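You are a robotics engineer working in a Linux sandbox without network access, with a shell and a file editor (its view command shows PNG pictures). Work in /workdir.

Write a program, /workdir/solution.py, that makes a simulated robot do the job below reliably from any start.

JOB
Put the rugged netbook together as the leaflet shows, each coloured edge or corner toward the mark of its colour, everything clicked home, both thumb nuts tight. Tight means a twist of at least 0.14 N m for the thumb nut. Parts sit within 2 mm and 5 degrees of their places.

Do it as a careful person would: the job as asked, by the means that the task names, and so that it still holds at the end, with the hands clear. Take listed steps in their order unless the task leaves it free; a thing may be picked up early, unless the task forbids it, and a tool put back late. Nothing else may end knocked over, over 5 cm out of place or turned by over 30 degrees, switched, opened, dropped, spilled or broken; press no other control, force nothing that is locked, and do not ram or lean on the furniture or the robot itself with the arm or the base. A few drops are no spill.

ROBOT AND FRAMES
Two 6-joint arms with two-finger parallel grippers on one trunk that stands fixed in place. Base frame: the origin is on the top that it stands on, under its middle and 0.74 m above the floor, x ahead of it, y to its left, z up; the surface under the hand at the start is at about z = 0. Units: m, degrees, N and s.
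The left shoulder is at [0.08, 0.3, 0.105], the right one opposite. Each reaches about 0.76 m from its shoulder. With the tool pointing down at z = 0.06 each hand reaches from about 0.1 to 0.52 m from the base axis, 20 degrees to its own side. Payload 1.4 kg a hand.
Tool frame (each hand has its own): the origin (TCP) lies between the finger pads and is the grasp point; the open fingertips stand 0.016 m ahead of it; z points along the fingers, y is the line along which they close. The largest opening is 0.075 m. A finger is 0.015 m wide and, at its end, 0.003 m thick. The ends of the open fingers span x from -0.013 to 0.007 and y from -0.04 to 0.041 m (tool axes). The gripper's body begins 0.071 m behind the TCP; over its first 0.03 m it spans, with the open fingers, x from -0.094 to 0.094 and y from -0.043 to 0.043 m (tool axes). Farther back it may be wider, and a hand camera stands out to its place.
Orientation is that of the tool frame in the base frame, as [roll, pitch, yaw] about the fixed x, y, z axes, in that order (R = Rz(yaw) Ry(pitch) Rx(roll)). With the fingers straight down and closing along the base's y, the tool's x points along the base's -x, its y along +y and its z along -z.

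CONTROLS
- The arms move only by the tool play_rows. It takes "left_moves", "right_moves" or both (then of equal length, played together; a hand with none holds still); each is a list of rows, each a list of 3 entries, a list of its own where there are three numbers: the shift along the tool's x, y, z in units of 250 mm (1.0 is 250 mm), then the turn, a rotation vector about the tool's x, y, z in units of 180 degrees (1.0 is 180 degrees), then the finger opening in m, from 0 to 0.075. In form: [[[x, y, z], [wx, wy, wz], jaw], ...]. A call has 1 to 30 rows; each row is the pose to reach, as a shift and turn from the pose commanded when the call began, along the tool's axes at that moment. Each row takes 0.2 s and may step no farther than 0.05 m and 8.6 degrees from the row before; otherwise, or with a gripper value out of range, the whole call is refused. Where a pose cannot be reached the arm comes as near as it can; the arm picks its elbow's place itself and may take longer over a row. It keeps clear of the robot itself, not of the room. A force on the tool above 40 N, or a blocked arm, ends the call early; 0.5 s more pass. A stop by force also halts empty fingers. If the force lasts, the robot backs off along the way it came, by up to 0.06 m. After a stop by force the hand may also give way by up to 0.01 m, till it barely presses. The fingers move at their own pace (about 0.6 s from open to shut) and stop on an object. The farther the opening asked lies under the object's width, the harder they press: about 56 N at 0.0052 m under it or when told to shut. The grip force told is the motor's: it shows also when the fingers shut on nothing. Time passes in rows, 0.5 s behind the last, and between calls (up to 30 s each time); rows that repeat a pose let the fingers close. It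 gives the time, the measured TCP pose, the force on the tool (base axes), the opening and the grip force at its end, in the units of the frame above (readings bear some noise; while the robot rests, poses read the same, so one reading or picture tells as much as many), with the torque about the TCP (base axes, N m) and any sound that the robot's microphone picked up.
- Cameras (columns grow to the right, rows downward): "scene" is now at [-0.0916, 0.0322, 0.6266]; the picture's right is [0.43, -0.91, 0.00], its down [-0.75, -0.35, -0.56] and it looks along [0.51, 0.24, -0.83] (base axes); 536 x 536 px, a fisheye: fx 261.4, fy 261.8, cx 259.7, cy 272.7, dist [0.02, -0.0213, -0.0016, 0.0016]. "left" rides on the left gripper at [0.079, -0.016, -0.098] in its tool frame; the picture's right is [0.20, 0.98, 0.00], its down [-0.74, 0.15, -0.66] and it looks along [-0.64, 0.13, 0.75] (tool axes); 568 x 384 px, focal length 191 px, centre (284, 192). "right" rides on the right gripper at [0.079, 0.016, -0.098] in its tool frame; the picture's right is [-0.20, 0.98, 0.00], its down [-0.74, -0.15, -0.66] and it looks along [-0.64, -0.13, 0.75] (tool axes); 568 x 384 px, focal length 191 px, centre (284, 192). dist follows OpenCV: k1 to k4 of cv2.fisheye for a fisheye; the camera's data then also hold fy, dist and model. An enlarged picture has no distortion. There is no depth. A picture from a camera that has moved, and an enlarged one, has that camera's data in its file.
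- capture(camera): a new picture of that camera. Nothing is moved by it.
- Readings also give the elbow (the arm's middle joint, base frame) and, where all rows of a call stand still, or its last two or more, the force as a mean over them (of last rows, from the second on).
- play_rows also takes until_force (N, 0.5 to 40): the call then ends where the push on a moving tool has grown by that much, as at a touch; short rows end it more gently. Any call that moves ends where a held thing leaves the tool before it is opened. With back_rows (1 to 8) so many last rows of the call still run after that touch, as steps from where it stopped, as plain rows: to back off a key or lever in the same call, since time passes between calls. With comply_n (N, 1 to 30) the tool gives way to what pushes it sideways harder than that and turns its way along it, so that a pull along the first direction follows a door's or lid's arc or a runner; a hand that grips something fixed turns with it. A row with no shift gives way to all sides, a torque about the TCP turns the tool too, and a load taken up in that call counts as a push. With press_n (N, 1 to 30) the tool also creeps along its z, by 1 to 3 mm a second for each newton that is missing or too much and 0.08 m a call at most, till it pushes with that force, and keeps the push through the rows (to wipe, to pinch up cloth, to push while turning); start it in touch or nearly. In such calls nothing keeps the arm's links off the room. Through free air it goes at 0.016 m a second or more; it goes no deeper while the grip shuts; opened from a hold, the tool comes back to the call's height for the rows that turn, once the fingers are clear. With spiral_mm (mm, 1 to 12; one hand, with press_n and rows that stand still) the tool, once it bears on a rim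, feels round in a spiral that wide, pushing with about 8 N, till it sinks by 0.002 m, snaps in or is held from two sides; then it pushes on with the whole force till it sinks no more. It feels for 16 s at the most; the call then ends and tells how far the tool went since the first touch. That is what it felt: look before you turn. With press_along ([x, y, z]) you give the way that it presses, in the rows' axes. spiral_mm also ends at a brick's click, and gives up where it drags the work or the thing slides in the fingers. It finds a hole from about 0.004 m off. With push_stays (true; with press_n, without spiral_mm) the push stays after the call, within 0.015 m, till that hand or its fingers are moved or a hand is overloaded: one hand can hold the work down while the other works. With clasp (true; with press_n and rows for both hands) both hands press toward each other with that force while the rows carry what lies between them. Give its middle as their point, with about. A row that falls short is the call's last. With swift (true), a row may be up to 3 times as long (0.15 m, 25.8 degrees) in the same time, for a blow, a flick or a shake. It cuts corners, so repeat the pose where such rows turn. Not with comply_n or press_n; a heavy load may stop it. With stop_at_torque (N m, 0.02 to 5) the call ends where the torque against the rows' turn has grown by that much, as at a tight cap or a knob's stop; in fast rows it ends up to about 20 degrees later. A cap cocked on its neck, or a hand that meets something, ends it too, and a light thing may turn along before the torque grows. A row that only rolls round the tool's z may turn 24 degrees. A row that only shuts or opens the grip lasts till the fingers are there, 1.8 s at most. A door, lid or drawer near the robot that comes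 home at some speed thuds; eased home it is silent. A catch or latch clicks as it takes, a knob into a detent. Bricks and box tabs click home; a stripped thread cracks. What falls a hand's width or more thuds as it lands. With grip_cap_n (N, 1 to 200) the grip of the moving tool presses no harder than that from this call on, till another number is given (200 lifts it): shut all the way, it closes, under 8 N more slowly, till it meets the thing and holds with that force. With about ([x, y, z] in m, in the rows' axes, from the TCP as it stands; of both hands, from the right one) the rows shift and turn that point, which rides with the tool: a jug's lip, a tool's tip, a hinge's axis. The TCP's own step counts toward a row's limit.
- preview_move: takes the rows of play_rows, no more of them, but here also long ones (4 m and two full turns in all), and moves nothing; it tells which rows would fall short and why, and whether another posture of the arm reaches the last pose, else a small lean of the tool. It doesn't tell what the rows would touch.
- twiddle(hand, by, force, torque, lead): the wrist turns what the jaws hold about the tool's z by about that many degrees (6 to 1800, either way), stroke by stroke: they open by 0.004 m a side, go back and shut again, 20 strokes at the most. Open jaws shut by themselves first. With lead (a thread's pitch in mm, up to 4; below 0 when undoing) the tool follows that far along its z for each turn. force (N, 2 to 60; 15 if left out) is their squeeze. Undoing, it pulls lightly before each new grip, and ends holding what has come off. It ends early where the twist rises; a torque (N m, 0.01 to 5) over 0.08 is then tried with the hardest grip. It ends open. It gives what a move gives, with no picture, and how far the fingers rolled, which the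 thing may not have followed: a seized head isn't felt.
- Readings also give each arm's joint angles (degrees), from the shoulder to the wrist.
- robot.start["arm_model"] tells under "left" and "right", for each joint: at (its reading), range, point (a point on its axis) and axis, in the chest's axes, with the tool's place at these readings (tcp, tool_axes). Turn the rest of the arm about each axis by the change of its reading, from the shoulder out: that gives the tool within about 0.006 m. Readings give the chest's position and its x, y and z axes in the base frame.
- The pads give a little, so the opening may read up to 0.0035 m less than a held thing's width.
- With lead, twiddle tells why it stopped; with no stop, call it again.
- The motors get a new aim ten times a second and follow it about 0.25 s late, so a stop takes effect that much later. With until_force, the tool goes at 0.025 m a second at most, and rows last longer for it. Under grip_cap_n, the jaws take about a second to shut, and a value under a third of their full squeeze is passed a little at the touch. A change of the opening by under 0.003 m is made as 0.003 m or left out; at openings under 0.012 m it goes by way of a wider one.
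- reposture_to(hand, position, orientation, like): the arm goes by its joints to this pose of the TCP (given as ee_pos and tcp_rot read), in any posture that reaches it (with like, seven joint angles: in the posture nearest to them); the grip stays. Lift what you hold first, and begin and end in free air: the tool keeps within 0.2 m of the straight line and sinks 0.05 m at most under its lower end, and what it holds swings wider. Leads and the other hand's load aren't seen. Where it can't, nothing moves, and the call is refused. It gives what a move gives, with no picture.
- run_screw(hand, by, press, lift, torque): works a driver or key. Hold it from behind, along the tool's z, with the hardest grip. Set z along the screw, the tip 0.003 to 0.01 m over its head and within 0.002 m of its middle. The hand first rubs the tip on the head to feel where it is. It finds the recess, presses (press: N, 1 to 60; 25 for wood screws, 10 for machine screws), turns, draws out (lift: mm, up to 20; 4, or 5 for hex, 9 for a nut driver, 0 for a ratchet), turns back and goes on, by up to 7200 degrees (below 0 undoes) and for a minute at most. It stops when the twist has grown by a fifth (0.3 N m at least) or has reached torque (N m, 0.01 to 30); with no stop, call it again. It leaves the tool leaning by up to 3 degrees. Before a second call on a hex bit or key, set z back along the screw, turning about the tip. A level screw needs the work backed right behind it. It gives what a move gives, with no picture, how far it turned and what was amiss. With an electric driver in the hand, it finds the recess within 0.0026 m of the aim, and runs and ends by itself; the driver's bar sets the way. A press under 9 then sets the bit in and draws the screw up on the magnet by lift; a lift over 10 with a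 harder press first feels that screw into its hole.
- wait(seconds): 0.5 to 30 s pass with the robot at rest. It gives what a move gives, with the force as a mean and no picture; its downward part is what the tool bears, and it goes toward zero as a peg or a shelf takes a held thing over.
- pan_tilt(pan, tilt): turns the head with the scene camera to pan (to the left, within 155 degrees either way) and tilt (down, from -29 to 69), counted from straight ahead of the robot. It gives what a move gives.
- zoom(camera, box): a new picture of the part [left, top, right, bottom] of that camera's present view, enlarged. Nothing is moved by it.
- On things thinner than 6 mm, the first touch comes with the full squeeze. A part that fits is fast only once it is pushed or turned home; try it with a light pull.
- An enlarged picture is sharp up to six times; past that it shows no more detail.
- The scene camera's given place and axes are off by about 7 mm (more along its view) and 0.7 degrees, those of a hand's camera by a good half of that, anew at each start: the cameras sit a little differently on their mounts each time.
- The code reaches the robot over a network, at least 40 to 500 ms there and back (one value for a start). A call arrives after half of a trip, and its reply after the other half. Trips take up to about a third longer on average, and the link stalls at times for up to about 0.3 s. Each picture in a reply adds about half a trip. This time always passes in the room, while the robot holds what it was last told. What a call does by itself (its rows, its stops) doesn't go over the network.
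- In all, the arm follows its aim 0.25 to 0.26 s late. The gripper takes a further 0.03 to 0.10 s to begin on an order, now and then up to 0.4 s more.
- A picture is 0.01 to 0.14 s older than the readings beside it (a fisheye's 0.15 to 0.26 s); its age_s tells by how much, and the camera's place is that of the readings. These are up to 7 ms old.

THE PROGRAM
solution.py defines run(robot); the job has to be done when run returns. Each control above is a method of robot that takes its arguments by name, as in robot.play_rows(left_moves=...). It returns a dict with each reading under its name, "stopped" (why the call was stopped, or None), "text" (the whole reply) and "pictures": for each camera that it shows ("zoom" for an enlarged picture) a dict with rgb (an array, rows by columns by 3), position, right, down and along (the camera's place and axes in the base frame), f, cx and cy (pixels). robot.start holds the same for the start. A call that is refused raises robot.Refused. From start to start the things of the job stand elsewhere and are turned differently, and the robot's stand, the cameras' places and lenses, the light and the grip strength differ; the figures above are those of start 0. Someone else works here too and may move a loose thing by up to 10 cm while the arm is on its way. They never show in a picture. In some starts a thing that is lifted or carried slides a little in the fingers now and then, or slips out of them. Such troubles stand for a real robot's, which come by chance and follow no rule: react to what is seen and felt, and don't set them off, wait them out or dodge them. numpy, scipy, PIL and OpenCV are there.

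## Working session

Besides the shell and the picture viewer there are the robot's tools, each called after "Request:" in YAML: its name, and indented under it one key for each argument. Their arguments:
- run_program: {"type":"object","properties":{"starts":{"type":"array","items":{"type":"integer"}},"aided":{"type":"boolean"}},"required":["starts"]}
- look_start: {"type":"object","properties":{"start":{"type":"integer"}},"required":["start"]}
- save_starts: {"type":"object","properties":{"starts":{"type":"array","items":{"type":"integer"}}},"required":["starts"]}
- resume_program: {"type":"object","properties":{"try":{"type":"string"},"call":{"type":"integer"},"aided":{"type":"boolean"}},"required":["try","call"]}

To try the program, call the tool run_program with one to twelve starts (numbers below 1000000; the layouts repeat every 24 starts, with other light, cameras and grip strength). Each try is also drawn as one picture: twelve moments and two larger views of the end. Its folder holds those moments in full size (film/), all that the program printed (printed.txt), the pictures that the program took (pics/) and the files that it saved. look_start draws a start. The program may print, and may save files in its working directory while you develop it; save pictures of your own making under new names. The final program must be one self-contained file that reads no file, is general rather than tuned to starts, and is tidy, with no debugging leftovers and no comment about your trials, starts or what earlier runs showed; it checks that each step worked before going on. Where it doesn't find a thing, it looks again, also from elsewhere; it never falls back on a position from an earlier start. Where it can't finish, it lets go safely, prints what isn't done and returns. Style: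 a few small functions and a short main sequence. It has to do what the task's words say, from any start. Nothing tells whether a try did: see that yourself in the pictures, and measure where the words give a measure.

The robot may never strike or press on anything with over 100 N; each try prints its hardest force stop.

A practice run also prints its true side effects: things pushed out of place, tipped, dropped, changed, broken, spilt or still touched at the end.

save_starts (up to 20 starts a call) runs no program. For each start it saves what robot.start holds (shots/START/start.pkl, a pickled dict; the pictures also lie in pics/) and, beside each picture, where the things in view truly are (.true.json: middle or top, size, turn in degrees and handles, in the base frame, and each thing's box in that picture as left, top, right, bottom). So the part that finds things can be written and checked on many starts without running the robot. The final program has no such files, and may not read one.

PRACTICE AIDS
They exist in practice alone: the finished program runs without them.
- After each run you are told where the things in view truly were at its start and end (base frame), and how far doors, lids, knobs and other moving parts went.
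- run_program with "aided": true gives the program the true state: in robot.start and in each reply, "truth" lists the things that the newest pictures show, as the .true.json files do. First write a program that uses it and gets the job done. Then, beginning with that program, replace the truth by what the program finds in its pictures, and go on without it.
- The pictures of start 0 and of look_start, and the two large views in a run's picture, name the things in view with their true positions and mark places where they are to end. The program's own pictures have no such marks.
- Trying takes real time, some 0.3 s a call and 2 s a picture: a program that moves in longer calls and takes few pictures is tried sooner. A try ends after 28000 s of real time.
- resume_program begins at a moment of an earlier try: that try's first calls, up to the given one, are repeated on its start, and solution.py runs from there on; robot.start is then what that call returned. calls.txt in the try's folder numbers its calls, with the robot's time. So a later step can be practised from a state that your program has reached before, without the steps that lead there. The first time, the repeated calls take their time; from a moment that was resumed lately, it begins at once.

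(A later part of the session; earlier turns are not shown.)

```bash
cd /workdir; ls; ls dev runs; wc -l dev/*.py
```

```text
dev
pics
runs
shots
solution.py
start0
tmp
dev:
__pycache__
an008.py
an009a.py
an009b.py
an009c.py
an010.py
an010b.py
an012.py
an012b.py
an_k.py
arm.py
bot0.py
calib.py
devlog.py
exp1.py
exp2.py
exp3.py
fing0.py
fing1.py
fing2.py
fing3.py
fit_chassis.py
fit_chassis2.py
fit_chassis3.py
fit_chassis4.py
fit_cover.py
fit_parts.py
fit_parts2.py
fit_parts3.py
gather1.py
kin.py
lg.sh
mont.py
plan.py
sfm.py
shapes.py
shapes_old.py
stitch.py
t_chain.py
t_net.py
t_ov.py
t_plan.py
t_top.py
t_trav.py
tools.py
truth.py
vis.py
work.py

runs:
002_start0
003_start0
004_start0
005_start0
006_start0
007_start0
008_start0
009_start0
009_start1
009_start2
009_start3
009_start4
009_start5
010_start0
010_start1
010_start2
010_start3
011_start0
011_start4
011_start6
011_start7
012_start6
013_start3
014_start3
015_start1
015_start18
015_start3
015_start5
    27 dev/an008.py
    23 dev/an009a.py
    37 dev/an009b.py
    19 dev/an009c.py
    22 dev/an010.py
    10 dev/an010b.py
    32 dev/an012.py
    18 dev/an012b.py
    13 dev/an_k.py
   237 dev/arm.py
    47 dev/bot0.py
    59 dev/calib.py
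    19 dev/devlog.py
    34 dev/exp1.py
    53 dev/exp2.py
    56 dev/exp3.py
    22 dev/fing0.py
    29 dev/fing1.py
    23 dev/fing2.py
    24 dev/fing3.py
    27 dev/fit_chassis.py
    26 dev/fit_chassis2.py
    31 dev/fit_chassis3.py
    21 dev/fit_chassis4.py
    21 dev/fit_cover.py
    30 dev/fit_parts.py
    34 dev/fit_parts2.py
    28 dev/fit_parts3.py
    39 dev/gather1.py
    33 dev/kin.py
    18 dev/mont.py
    83 dev/plan.py
    44 dev/sfm.py
    92 dev/shapes.py
    75 dev/shapes_old.py
    20 dev/stitch.py
    13 dev/t_chain.py
    14 dev/t_net.py
    11 dev/t_ov.py
    18 dev/t_plan.py
    14 dev/t_top.py
    16 dev/t_trav.py
    63 dev/tools.py
    17 dev/truth.py
   341 dev/vis.py
   152 dev/work.py
  2085 total
```

```bash
cd /workdir; cat dev/vis.py
```

```text
from collections import namedtuple
from functools import lru_cache
from itertools import accumulate, product

import cv2
import numpy as np
from scipy.spatial.transform import Rotation

MM = 0.001
UP = np.array([0.0, 0.0, 1.0])


# ---------------------------------------------------------------- poses (4 x 4 matrices)

def turn(vector):
    return cv2.Rodrigues(np.asarray(vector, float))[0]


def turn_of(matrix):
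    return Rotation.from_matrix(matrix[:3, :3]).as_rotvec()


def pose(place=(0, 0, 0), rotation=np.eye(3)):
    result = np.eye(4)
    result[:3, :3], result[:3, 3] = rotation, place
    return result


def flat(x=0.0, y=0.0, z=0.0, yaw=0.0):
    return pose((x, y, z), turn(UP * np.radians(yaw)))


def inv(p):
    return pose(-p[:3, :3].T @ p[:3, 3], p[:3, :3].T)


def apply(p, points):
    return np.asarray(points) @ p[:3, :3].T + p[:3, 3]


def nudge(p, step):
    """The pose moved by a shift and a turn along its own axes."""
    return p @ pose(step[:3], turn(step[3:]))


def between(a, b):
    """The step that nudges pose a to pose b."""
    d = inv(a) @ b
    return np.r_[d[:3, 3], turn_of(d)]


def yaw_of(p):
    return np.degrees(np.arctan2(p[1, 0], p[0, 0]))


def unit(v):
    return v / (np.linalg.norm(v, axis=-1, keepdims=True) + 1e-12)


def spread(mm, degrees):
    """Standard deviations of a pose along and about its own axes."""
    return np.r_[np.broadcast_to(mm, 3) * MM, np.radians(np.broadcast_to(degrees, 3))]


# ---------------------------------------------------------------- shapes made of convex blocks (given in mm)

def block(lower, upper, low, high, colour, traced=True):
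    """A convex block between two level polygons. The edges of traced blocks are looked for in pictures."""
    rings = [np.c_[np.array(ring, float), np.full(len(ring), z)] * MM for ring, z in ((lower, low), (upper, high))]
    return *rings, np.array(colour, float), traced


def prism(corners, low, high, colour, traced=True):
    return block(corners, corners, low, high, colour, traced)


def oblong(x0, x1, y0, y1):
    return np.array([[x0, y0], [x1, y0], [x1, y1], [x0, y1]])


def slab(x0, x1, y0, y1, low, high, colour, traced=True):
    return prism(oblong(x0, x1, y0, y1), low, high, colour, traced)


def box(x, y, width, depth, low, high, colour, traced=True):
    return slab(x - width / 2, x + width / 2, y - depth / 2, y + depth / 2, low, high, colour, traced)


def disc(x, y, width, low, high, colour, traced=True, depth=None):
    angles = np.arange(20) * np.pi / 10
    radii = np.array([width, depth or width]) / 2 * 1.008
    return prism(np.c_[np.cos(angles), np.sin(angles)] * radii + [x, y], low, high, colour, traced)


class Shape:
    """Convex blocks, kept as bounding planes and as points along their edges."""

    def __init__(self, blocks, spacing=1.5 * MM):
        self.blocks = blocks
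        planes, colours, edges, self.first = [], [], [], []
        for lower, upper, colour, traced in blocks:
            low, high = lower[0, 2], upper[0, 2]
            along_lower, along_upper = np.roll(lower, -1, 0) - lower, np.roll(upper, -1, 0) - upper
            out = unit(np.cross(along_lower, upper - lower))
            self.first.append(len(planes))
            planes += [[0, 0, 1, high], [0, 0, -1, -low], *np.c_[out, (out * lower).sum(1)]]
            colours += [colour] + [0.6 * colour] * (len(lower) + 1)
            for i in range(len(lower) if traced else 0):
                lines = [(upper[i], along_upper[i], UP, out[i], 0)]
                if high - low > 0.6 * MM:
                    lines += [(lower[i], along_lower[i], -UP, out[i], 0),
                              (lower[i], upper[i] - lower[i], out[i - 1], out[i], len(lower) > 8)]
                for origin, run, one, other, smooth in lines:
                    count = max(1, int(np.linalg.norm(run) / spacing))
                    points = origin + np.arange(1, count + 1)[:, None] / (count + 1) * run
                    edges.append(np.c_[points, np.tile([*unit(run), *one, *other, smooth], (count, 1))])
        self.planes, self.colours = np.array(planes, np.float32), np.array(colours)
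        self.owner = np.searchsorted(self.first, np.arange(len(planes)), 'right') - 1
        self.edges = np.concatenate([np.zeros((0, 13)), *edges])
        self.corners = np.concatenate([ring for b in blocks for ring in b[:2]])

    def cast(self, eye, rays):
        """How far each ray runs to the shape, and the colour that it meets."""
        facing = rays.astype(np.float32) @ self.planes[:, :3].T
        facing[facing == 0] = 1e-9
        reach = (self.planes[:, 3] - self.planes[:, :3] @ eye.astype(np.float32)) / facing
        entries = np.where(facing < 0, reach, -np.inf)
        enter = np.maximum.reduceat(entries, self.first, axis=1)
        leave = np.minimum.reduceat(np.where(facing > 0, reach, np.inf), self.first, axis=1)
        enter[(enter > leave) | (enter < 0)] = np.inf
        nearest = enter.argmin(1)
        face = np.where(self.owner == nearest[:, None], entries, -np.inf).argmax(1)
        return enter.min(1), self.colours[face]

    def gap(self, points):
        """About how far the nearest of the points lies from the shape; below zero inside it."""
        beyond = points.astype(np.float32) @ self.planes[:, :3].T - self.planes[:, 3]
        return np.maximum.reduceat(beyond, self.first, axis=1).min()


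# ---------------------------------------------------------------- fitting a shape to pictures

class View:
    """One picture without distortion. Points are given in the camera's frame."""

    def __init__(self, picture):
        self.f, self.centre = picture['f'], np.array([picture['cx'], picture['cy']]) - 0.5
        self.rgb = cv2.GaussianBlur(picture['rgb'].astype(np.float32), (0, 0), 0.6)
        self.size = np.array(self.rgb.shape[1::-1])
        axes = np.array([picture['right'], picture['down'], picture['along']]).T
        self.told = pose(picture['position'], Rotation.from_matrix(axes).as_matrix())

    def pixels(self, points):
        return self.f * points[..., :2] / np.maximum(points[..., 2:], 1e-3) + self.centre

    def rays(self, pixels):
        return np.c_[(pixels - self.centre) / self.f, np.ones(len(pixels))]

    def holds(self, pixels, margin=2):
        return ((pixels > margin) & (pixels < self.size - 1 - margin)).all(-1)

    def colours(self, pixels):
        grid = pixels.reshape(len(pixels), -1, 2).astype(np.float32)
        found = cv2.remap(self.rgb, grid, None, cv2.INTER_LINEAR, borderMode=cv2.BORDER_REPLICATE)
        return found.reshape(*pixels.shape[:-1], 3)


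def trace(scene, rays, backdrop):
    """Depth and colour along camera rays; scene lists (shape, pose in the camera's frame)."""
    depth, colour = np.full(len(rays), np.inf), np.tile(np.array(backdrop, float), (len(rays), 1))
    for shape, place in scene:
        reach, met = shape.cast(inv(place)[:3, 3], rays @ place[:3, :3])
        nearer = reach < depth
        depth[nearer], colour[nearer] = reach[nearer], met[nearer]
    return depth, colour


def expected_edges(view, shape, place, others, backdrop, most=700):
    """The edge points that the view should show: their indices, normals and changes of colour."""
    edges = shape.edges
    sight = inv(place)[:3, 3] - edges[:, :3]
    one, other = (sight * edges[:, 6:9]).sum(1) > 0, (sight * edges[:, 9:12]).sum(1) > 0
    points = apply(place, edges[:, :3])
    pixels = view.pixels(points)
    index = np.flatnonzero(np.where(edges[:, 12] > 0, one != other, one | other) & view.holds(pixels, 4))
    index = np.random.default_rng(0).permutation(index)[:3 * most]
    points, pixels = points[index], pixels[index]
    ahead = view.pixels(points + 1e-4 * edges[index, 3:6] @ place[:3, :3].T)
    normals = unit(ahead - pixels)[:, ::-1] * [1, -1]
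    rays = view.rays(np.r_[pixels, pixels + 1.2 * normals, pixels - 1.2 * normals])
    depth, colour = trace([(shape, place), *others], rays, backdrop)
    depth, colour = depth.reshape(3, -1), colour.reshape(3, -1, 3)
    change = colour[1] - colour[2]
    known = ~np.isnan(change[:, 0])
    shown = (depth[0] > points[:, 2] - 0.4 * MM) & (depth[1:].min(0) > points[:, 2] - 6 * MM)
    keep = np.flatnonzero(shown & (~known | (np.linalg.norm(change, axis=1) > 14)))[:most]
    return index[keep], normals[keep], change[keep]


def edge_strength(view, pixels, normals, change, reach):
    """How well the picture shows each expected edge, at half-pixel steps along its normal."""
    steps = np.arange(-2 * reach - 2, 2 * reach + 3) / 2
    line = pixels[:, None] + steps[:, None] * normals[:, None]
    side = (normals[:, ::-1] * [1.2, -1.2])[:, None]
    profile = view.colours(line - side) + view.colours(line) + view.colours(line + side)
    slope = (profile[:, 4:] - profile[:, :-4]) / 3
    size = np.linalg.norm(slope, axis=2)
    agree = np.maximum((slope * unit(np.nan_to_num(change))[:, None]).sum(2), 0)
    return steps[2:-2], np.where(np.isnan(change[:, :1]), size, agree ** 2 / (size + 1e-6))


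def edge_candidates(view, pixels, normals, change, reach, count=3):
    """Offsets along the normals of the clearest edges, and a weight for each."""
    steps, strength = edge_strength(view, pixels, normals, change, reach)
    before, here, after = strength[:, :-2], strength[:, 1:-1], strength[:, 2:]
    peaks = np.where((here >= before) & (here > after) & (here > 4), here, 0)
    offsets = steps[1:-1] + 0.25 * (before - after) / np.minimum(before - 2 * here + after, -1e-6)
    best = np.argsort(-peaks, 1)[:, :count]
    peaks, offsets = np.take_along_axis(peaks, best, 1), np.take_along_axis(offsets, best, 1)
    weights = peaks / (peaks + 15) * peaks / (peaks[:, :1] + 1e-6)
    return np.where(peaks > 0, offsets, 0), weights


def edge_slopes(view, place, points, normals):
    """How each edge point moves along its normal, in pixels, when the pose is nudged."""
    seen = apply(place, points)
    slope = np.c_[normals, -(normals * seen[:, :2]).sum(1) / seen[:, 2]] * view.f / seen[:, 2:]
    slope = slope @ place[:3, :3]
    return np.c_[slope, np.cross(points, slope)]


def fit(views, shape, guess, doubt, others=(), backdrop=(np.nan,) * 3, reaches=(4, 2, 1), start=None):
    """Fits the shape's pose in the camera's frame to its edges in the views.

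    doubt gives the standard deviations of the guess, reaches how far to look in each round (mm).
    Returns the pose, the share of the expected edges that were found and the pose's covariance.
    """
    place, prior = guess if start is None else start, np.diag(doubt ** -2.0)
    share, information = 0.0, prior
    for reach in reaches:
        found = []
        for view in views:
            index, normals, change = expected_edges(view, shape, place, others, backdrop)
            if len(index) < 5:
                continue
            points = shape.edges[index, :3]
            seen = apply(place, points)
            span = max(2, int(round(reach * MM * view.f / np.median(seen[:, 2]))))
            offsets, weights = edge_candidates(view, view.pixels(seen), normals, change, span)
            found.append((edge_slopes(view, place, points, normals), offsets, weights, np.full(len(index), span)))
        if not found:
            return place, 0.0, np.diag(doubt ** 2)
        slopes, offsets, weights, spans = map(np.concatenate, zip(*found))
        step, back = np.zeros(6), between(place, guess)
        for width in np.geomspace(0.6, 0.15, 8):
            misses = offsets - (slopes @ step)[:, None]
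            scale = np.maximum(width * spans, 0.8)[:, None]
            belief = weights / (1 + (misses / scale) ** 2) ** 2
            pick = belief.argmax(1)[:, None]
            weight = np.take_along_axis(belief, pick, 1)[:, 0] / (4 * scale[:, 0] ** 2)
            information = prior + (slopes.T * weight) @ slopes
            target = np.take_along_axis(offsets, pick, 1)[:, 0]
            step = np.linalg.solve(information, prior @ back + slopes.T @ (weight * target))
        place = nudge(place, step)
        share = np.mean(((np.abs(misses) < 1.3) & (weights > 0.1)).any(1))
    return place, share, np.linalg.inv(information)


# ---------------------------------------------------------------- searching for a shape on the bench

BLUE, PINK = (68, 95, 122), (160, 115, 121)


def tones(rgb):
    """Two measures of hue and one of brightness, all zero for the blue bench mat."""
    red, green, blue = np.moveaxis(np.log((np.asarray(rgb, np.float32) + 8) / (np.array(BLUE, np.float32) + 8)), -1, 0)
    return np.stack([red - green, blue - green, 0.1 * (red + 2 * green + blue)], -1)


def contrast(rgb, valid):
    """How each pixel differs from the mat that it lies on, be it the blue or the pink one."""
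    found = tones(rgb)
    blue = valid & (np.linalg.norm(found[..., :2], axis=-1) < 0.16)
    pink = valid & (np.linalg.norm((found - tones(PINK))[..., :2], axis=-1) < 0.13)
    if blue.sum() > 0.3 * pink.sum() and blue.any():
        found -= np.median(found[blue], 0)
    elif pink.any():
        found -= np.median(found[pink], 0) - tones(PINK)
    found *= 1 - np.exp(-(np.linalg.norm((found - tones(PINK))[..., :2], axis=-1, keepdims=True) / 0.14) ** 4)
    return found * valid[..., None]


def plane_grid(place, half, step, height):
    """A grid of points at the given height over a pose; rows run along its y, columns along its x."""
    count = np.ceil(np.broadcast_to(half, 2) / step).astype(int)
    x, y = np.meshgrid(np.arange(-count[0], count[0] + 1) * step, np.arange(-count[1], count[1] + 1) * step)
    return apply(place, np.stack([x, y, np.full(x.shape, height)], -1))


def rectify(views, grid, others=()):
    """The contrast that the views show at the grid's points, and where they show it."""
    rgb, valid = np.zeros(grid.shape, np.float32), np.zeros(grid.shape[:2], bool)
    found = rgb.copy()
    for view in views:
        pixels = view.pixels(grid)
        shown = view.holds(pixels) & (grid[..., 2] > 0.01)
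        if others:
            sparse = grid[::3, ::3]
            clear = trace(others, sparse.reshape(-1, 3), BLUE)[0].reshape(sparse.shape[:2]) > 1
            shown &= cv2.resize(cv2.erode(clear.astype(np.uint8), None), shown.shape[::-1]) > 0
        found[shown], valid = contrast(view.colours(pixels), shown)[shown], valid | shown
    return found, valid


def likeness(found, valid, shape, place, grid, margin):
    """For each shift over the rectified picture: how much it looks like the shape does from the camera."""
    depth, colour = trace([(shape, place)], grid.reshape(-1, 3), BLUE)
    body = np.isfinite(depth).reshape(grid.shape[:2]).astype(np.uint8)
    mask = cv2.dilate(body, cv2.getStructuringElement(cv2.MORPH_ELLIPSE, (2 * margin + 1,) * 2)).astype(np.float32)
    wanted = cv2.GaussianBlur(tones(colour).reshape(grid.shape), (0, 0), 0.7) * mask[..., None]
    power = (wanted ** 2).sum(2)
    seen = cv2.matchTemplate(valid.astype(np.float32), power, cv2.TM_CCORR)
    energy = cv2.matchTemplate((found ** 2).sum(2), mask, cv2.TM_CCORR)
    agreement = cv2.matchTemplate(found, wanted, cv2.TM_CCORR)
    return 2 * agreement / (energy + seen + 0.25 * (power.sum() - seen) + 1e-6)


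def search(views, shape, guess, radius, yaws, others=()):
    """The best of the shape's poses that lie level with the guess, within radius of it: (likeness, pose)."""
    extent = np.linalg.norm(shape.corners[:, :2], axis=1).max()
    step, top = max(extent / 40, 0.5 * MM, radius / 120), shape.corners[:, 2].max()
    margin = int(round(3 * MM / step)) + 1
    grid = plane_grid(guess, extent + 0.7 * top + margin * step, step, top)
    found, valid = rectify(views, plane_grid(guess, (len(grid) // 2 + int(radius / step) - 0.1) * step, step, top), others)
    best = -1.0, guess
    for yaw in yaws:
        scores = likeness(found, valid, shape, guess @ flat(yaw=yaw), grid, margin)
        row, column = np.unravel_index(scores.argmax(), scores.shape)
        if scores[row, column] > best[0]:
            best = scores[row, column], guess @ flat((column - len(scores) // 2) * step, (row - len(scores) // 2) * step, 0, yaw)
    return best
```

```bash
cd /workdir; cat dev/shapes.py dev/plan.py
```

```text
from vis import *


# ---------------------------------------------------------------- the netbook and its parts
# The netbook's frame lies on the middle of the mainboard, with y toward the battery bay. Each part's frame lies
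# under its middle (the heat sink's under its plate), turned as the part sits in the netbook.

BOARD, GREEN, DARK, BLACK, GREY = (25, 85, 45), (40, 90, 55), (40, 40, 42), (15, 15, 15), (76, 77, 81)
WHITE, CREAM, STEEL, COPPER, TAN = (190, 190, 188), (160, 157, 145), (130, 130, 130), (150, 85, 40), (160, 135, 85)
YELLOW, ORANGE, RED, NAVY, PURPLE = (175, 145, 35), (195, 95, 25), (160, 30, 35), (35, 62, 115), (62, 40, 95)
RIM, FLOOR = 14.8, -20.6
BOARD_HEIGHT = 23.5 * MM
STUDS = [(36, 68.5), (36, -68.5)]
PEGS = [(-137, -66.5), (-137, 117.4), (137, -66.5), (137, 117.4)]


def holes(places, width, top, colour=BLACK):
    return [disc(x, y, width, top, top + 0.05, colour) for x, y in places]


def brackets(x, y, width, depth, leg):
    """The four corner brackets round a seat."""
    corners = [(x + i * (width / 2 + 3), y + j * (depth / 2 + 3), i, j) for i, j in product((1, -1), repeat=2)]
    return [slab(*sorted([u, u - i * a]), *sorted([v, v - j * b]), 0, 4.7, DARK, False)
            for u, v, i, j in corners for a, b in ((leg + 2.5, 2.5), (2.5, leg + 2.5))]


def pins(x, y, dx, dy, top):
    return [box(x + k * dx, y + k * dy, 2.6, 2.6, 0, top, STEEL, False) for k in (1, -1)]


NETBOOK = Shape([
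    slab(-127, 127, -80, 80, FLOOR, 0, BOARD, False), slab(-103.5, 103.5, 83.25, 132.65, FLOOR, -3, GREY),
    slab(-149.4, -122.2, -82.4, 132.65, FLOOR, RIM, GREY), slab(122.2, 149.4, -82.4, 132.65, FLOOR, RIM, GREY),
    slab(-122.2, 122.2, -82.4, -77.65, FLOOR, RIM, GREY), slab(-122.2, 122.2, 77.6, 83.25, FLOOR, RIM, GREY),
    slab(-122.2, -103.5, 83.25, 132.65, FLOOR, RIM, GREY), slab(103.5, 122.2, 83.25, 132.65, FLOOR, RIM, GREY),
    slab(126, 146.15, -4.6, 55.65, RIM, RIM + 0.15, WHITE), slab(46.85, 79.05, 78.55, 83.75, RIM, RIM + 0.3, ORANGE),
    box(-16.05, 45.5, 32.9, 32.9, 0, 2, TAN), prism([[-45.15, 63.3], [-33.75, 74.65], [-45.15, 74.65]], 0, 0.2, WHITE),
    box(80, 50.55, 34.15, 5, 0, 0.55, ORANGE), box(105.55, 65.5, 6, 10, 0, 0.55, RED), disc(33, 38.5, 16, 0, 2.45, DARK),
    box(-4.05, 11.7, 56, 4, 0, 2, YELLOW), box(-4.05, -1.45, 60, 22.2, 0, 1.95, DARK),
    box(-4.05, -32.35, 56, 4, 0, 2, YELLOW), box(-4.05, -45.5, 60, 22.2, 0, 1.95, DARK),
    box(-80.1, -13.95, 20, 4, 0, 2, YELLOW), box(-80.1, -26.5, 23.9, 21.1, 0, 1.95, DARK),
    *[box(x, y, side, side, 0, 0.9, DARK)
      for x, y, side in [(-95, 65.5, 9.9), (60, 61.5, 8.9), (-50.1, -22.5, 7.9), (42, -14.5, 11.9)]],
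    *[disc(x, y, 12, 0, 15, GREY) for x, y in STUDS], *[disc(x, y, 5, 15, 25, (160,) * 3) for x, y in STUDS],
    *[disc(x, y, 6.85, RIM, 18.4, (55,) * 3) for x, y in PEGS],
    *brackets(-16.05, 45.5, 35, 35, 4.1), *brackets(-4.05, -1.5, 67.6, 30, 5), *brackets(-4.05, -45.5, 67.6, 30, 5),
    *brackets(-80.1, -26.5, 30, 26.8, 4), *brackets(80, 9.5, 54, 78.5, 9.8), *brackets(92, 65.5, 14, 16, 2.5),
    *pins(-77.9, 19.5, 21, 21, 7), *pins(-16.05, 45.5, 24, 14, 14.4), *pins(-78, -55.5, 24, 0, 8),
    *pins(78, -55.5, 24, 0, 8)], 2 * MM)

SHAPES = {
    'fan': Shape([box(0, 0, 50, 50, 0, 10.7, DARK), disc(0, 0, 18.2, 10.7, 11, STEEL),
                  *holes([(21, 21), (-21, -21)], 4.2, 10.7)], MM),
    'processor': Shape([box(0, 0, 35, 35, 0, 1.8, GREEN), box(0, 0, 24, 24, 1.8, 3, STEEL),
                        prism([[-17.1, 7.3], [-7.3, 17.1], [-17.1, 17.1]], 1.8, 1.95, WHITE)], MM),
    'heat sink': Shape([box(0, 0, 60.4, 40.2, 0, 3, COPPER), *holes([(24, 14), (-24, -14)], 3.8, 3),
                        slab(-5, 15, -3.8, 3.8, 3, 6, COPPER, False), slab(-102.7, -24, 8.3, 15.85, 3, 6, COPPER),
                        slab(-102.7, -95.2, -3.5, 8.3, 3, 6, COPPER), slab(-102.8, -89.9, -50, -3.5, -2.3, 8, COPPER)]),
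    'clip': Shape([box(0, 0, 65.8, 10.8, 0, 2.5, BLUE, False), box(0, 0, 65.8, 10.8, 2.5, 2.6, STEEL),
                   *holes([(27.8, 0), (-27.8, 0)], 3.9, 2.6, BLUE)], MM),
    'coin cell': Shape([disc(0, 0, 20, 0, 3.1, BLUE, False), disc(0, 0, 20, 3.1, 3.2, STEEL)], MM),
    'wireless card': Shape([box(0, 0, 30, 26.9, 0, 1.3, PURPLE), slab(-13.1, 13.1, 9.1, 13.4, 1.3, 1.45, YELLOW),
                            box(0, -2, 24, 18, 1.3, 3.2, STEEL), box(0, -2, 20.1, 13.1, 3.2, 3.3, WHITE)], MM),
    'memory': Shape([box(0, 0, 67.8, 29.9, 0, 1.4, NAVY), slab(-31.3, 31.3, 11.05, 14.85, 1.4, 1.55, YELLOW),
                     *[box(x, -1.7, 11.1, 14.1, 1.4, 2.8, DARK) for x in (-22.2, -8.05, 8.05, 22.2)],
                     box(-15.1, -1.7, 24.3, 10.3, 2.8, 2.9, WHITE)], MM),
    'speaker': Shape([box(0, 0, 56, 15.8, 0, 12, DARK), disc(0, 0, 29, 12, 12.2, STEEL, depth=11.2),
                      *holes([(24, 0), (-24, 0)], 4.1, 12)], MM),
    'inlet': Shape([box(0, 0, 13.8, 16, 0, 12, CREAM), slab(2.75, 6.85, -7.3, 7.3, 12, 12.1, RED)], 0.7 * MM),
    'disk': Shape([box(0, 0, 54, 78.3, 0, 8.4, BLUE, False), box(0, 0, 54, 78.3, 8.4, 8.5, STEEL),
                   slab(-22.1, 22.1, -28.4, 11.8, 8.5, 8.6, WHITE), slab(-20, 20, 36.15, 39, 8.5, 8.8, ORANGE)]),
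    'cover': Shape([box(0, 0, 250, 164.2, 0, 2, GREY), box(0, 0, 129, 13, 2, 12, GREY, False),
                    slab(-78.4, -22, -58.2, -31.9, 2, 2.1, WHITE), *holes(STUDS, 6.5, 2, BLUE),
                    *[box(-80.2, 29 + 5 * k, 40, 2.2, 2, 2.1, DARK, abs(k) == 3) for k in range(-3, 4)]], 2 * MM),
    'nut': Shape([disc(0, 0, 19.9, 0, 9, BLUE, False), disc(0, 0, 19.9, 9, 9.1, STEEL),
                  *holes([(0, 0)], 5.65, 9.1, (40, 55, 70))], MM),
    'battery': Shape([box(0, 0, 206, 47.4, 0, 20, DARK), slab(-81, -20.7, -12.8, -4.9, 20, 20.1, WHITE),
                      slab(47.5, 80.9, -24, -21.2, 1, 20.3, ORANGE)], 2 * MM),
    'foot': Shape([disc(0, 0, 18, 0, 11.5, ORANGE), disc(0, 0, 15, 11.5, 13, ORANGE)], MM),
}


@lru_cache(200)
def fingers(width):
    """Both fingers in the hand's frame at this opening (m)."""
    levels = [(0, 6, -0.15, 2.93), (26.3, 29.3, 0.75, 7.54), (66, 64.2, 3.34, 24.3)]
    blocks = []
    for side in (1, -1):
        rings = [oblong(-6, back, *sorted(side * (width / MM / 2 + np.array(faces)))) for _, back, *faces in levels]
        blocks += [block(rings[k], rings[k + 1], levels[k][0], levels[k + 1][0], (60, 60, 60)) for k in (0, 1)]
    return Shape(blocks, MM)
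from arm import *


# ---------------------------------------------------------------- what goes where, and how it can be held

Kind = namedtuple('Kind', 'turns lever grips')
Seat = namedtuple('Seat', 'kind place entry')
Hold = namedtuple('Hold', 'strain arm hand grasp width')

# For each kind of part: how many turns leave it looking the same, how far out its guides lie (mm), and its grips as
# x and height of the fingertips, the turn of the closing line from the part's y, and the width between the fingers.
KINDS = {
    'fan': Kind(2, 30, [(0, 2.5, 0, 50), (0, 2.5, 90, 50)]),
    'processor': Kind(1, 18, [(0, -1.5, 0, 35), (0, -1.5, 90, 35)]),
    'heat sink': Kind(1, 28, [(-4, -1, 0, 40.2)]),
    'clip': Kind(2, 28, [(0, -1.5, 90, 65.8), (0, -1, 0, 10.8)]),
    'coin cell': Kind(24, 0, [(0, -0.3, 0, 20)]),
    'wireless card': Kind(1, 15, [(0, -1.5, 0, 26.9), (0, -1.5, 90, 30)]),
    'memory': Kind(1, 34, [(0, -1.5, 0, 29.9), (0, -1.5, 90, 67.8)]),
    'speaker': Kind(2, 24, [(0, 3.5, 0, 15.8), (0, 3.5, 90, 56)]),
    'inlet': Kind(1, 8, [(0, 6.2, 90, 13.8)]),
    'disk': Kind(1, 39, [(0, 2, 90, 54)]),
    'cover': Kind(1, 70, [(0, 3.5, 0, 13)]),
    'nut': Kind(24, 0, [(0, 2.5, 0, 19.6)]),
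    'battery': Kind(1, 60, [(0, 13.5, 0, 47.4)]),
    'foot': Kind(24, 0, [(0, 3.5, 0, 18)]),
}

# The leaflet's order: the kind, its place in the netbook (mm and degrees) and the height at which its guides begin.
SEATS = [Seat(kind, flat(x * MM, y * MM, z * MM, yaw), entry * MM) for kind, x, y, z, yaw, entry in [
    ('fan', -77.9, 19.5, 0, 0, 7), ('processor', -16.05, 45.5, 2, 0, 4.7), ('heat sink', -16.05, 45.5, 5, 0, 14.4),
    ('clip', -16.05, 45.5, 11, 30.26, 14.4), ('coin cell', 33, 38.5, 2.45, 0, 4.7),
    ('wireless card', -80.1, -26.5, 2, 0, 4.7), ('memory', -4.05, -1.5, 2, 0, 4.7), ('memory', -4.05, -45.5, 2, 0, 4.7),
    ('speaker', -78, -55.5, 0, 0, 8), ('speaker', 78, -55.5, 0, 0, 8), ('inlet', 92, 65.5, 0, 0, 4.7),
    ('disk', 80, 9.5, 0, 0, 4.7), ('cover', 0, 0, 15, 0, 25), *[('nut', x, y, 17, 0, 25) for x, y in STUDS],
    ('battery', 0, 108, -3, 0, 14.8), *[('foot', x, y, RIM, 0, 18.4) for x, y in PEGS]]]

BENCH = Shape([box(400, 0, 2000, 2000, -50, -4, BLUE, False)])
LEANS = np.arange(-45, 46, 5)


def grasps(kind):
    """Hand poses in the part's frame with their widths: each grip from both sides, leaning about the closing line."""
    for (x, z, yaw, width), side, lean in product(KINDS[kind].grips, (0, 180), LEANS):
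        corner = np.clip(lean / 25, -1, 1) * 5 * MM
        hand = flat(x * MM, 0, z * MM, yaw + side) @ pose(rotation=turn([0, np.radians(lean), 0])) @ flat(-corner)
        yield hand, width * MM, lean


def clearance(hand, opening, obstacles):
    """The least gap between the hand and the obstacles, which are (shape, pose) pairs."""
    own, gaps = fingers(round(opening, 3)), [0.01]
    points = np.r_[own.edges[own.edges[:, 2] < 0.03][::2, :3], own.corners, GRIPPER.edges[:, :3]]
    for shape, place in obstacles:
        relative = inv(place) @ hand
        if np.linalg.norm(relative[:2, 3]) < 0.16 + np.abs(shape.corners).max():
            gaps += [shape.gap(apply(relative, points)), own.gap(apply(inv(relative), shape.corners))]
    return min(gaps)


def holds(arms, kind, place, obstacles, spare, lift=0.0, among=None):
    """The easiest way for each arm and grasp to hold a part at this place, with the jaws opened by spare."""
    found, turns = {}, KINDS[kind].turns
    places = np.array([place @ flat(yaw=360 * k / turns) for k in range(turns)])
    for arm, (number, (grasp, width, lean)) in product(arms, enumerate(grasps(kind))):
        if among is not None and (arm.side, number) not in among:
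            continue
        hands = places @ grasp
        angles = arm.solve(hands)
        room = np.minimum(arm.chain.room(angles), arm.chain.room(arm.solve(flat(z=0.02) @ hands)))
        strains = 6 / np.maximum(room, 1) + (lean / 15) ** 2 + np.maximum(0.8 - angles[:, 2], 0) * 4
        for k in sorted(np.flatnonzero(room > 3), key=strains.__getitem__):
            gap = clearance(flat(z=lift) @ hands[k], min(width + spare, WIDE), obstacles)
            if gap > 0.2 * MM:
                found[arm.side, number] = Hold(strains[k] + MM / (gap + 0.3 * MM), arm, hands[k], grasp, width)
                break
    return found


def easiest(starts, ends):
    """The easiest pair of holds that share arm and grasp, or None."""
    pairs = [(starts[key], ends[key]) for key in starts if key in ends]
    return min(pairs, key=lambda pair: pair[0].strain + pair[1].strain, default=None)
```

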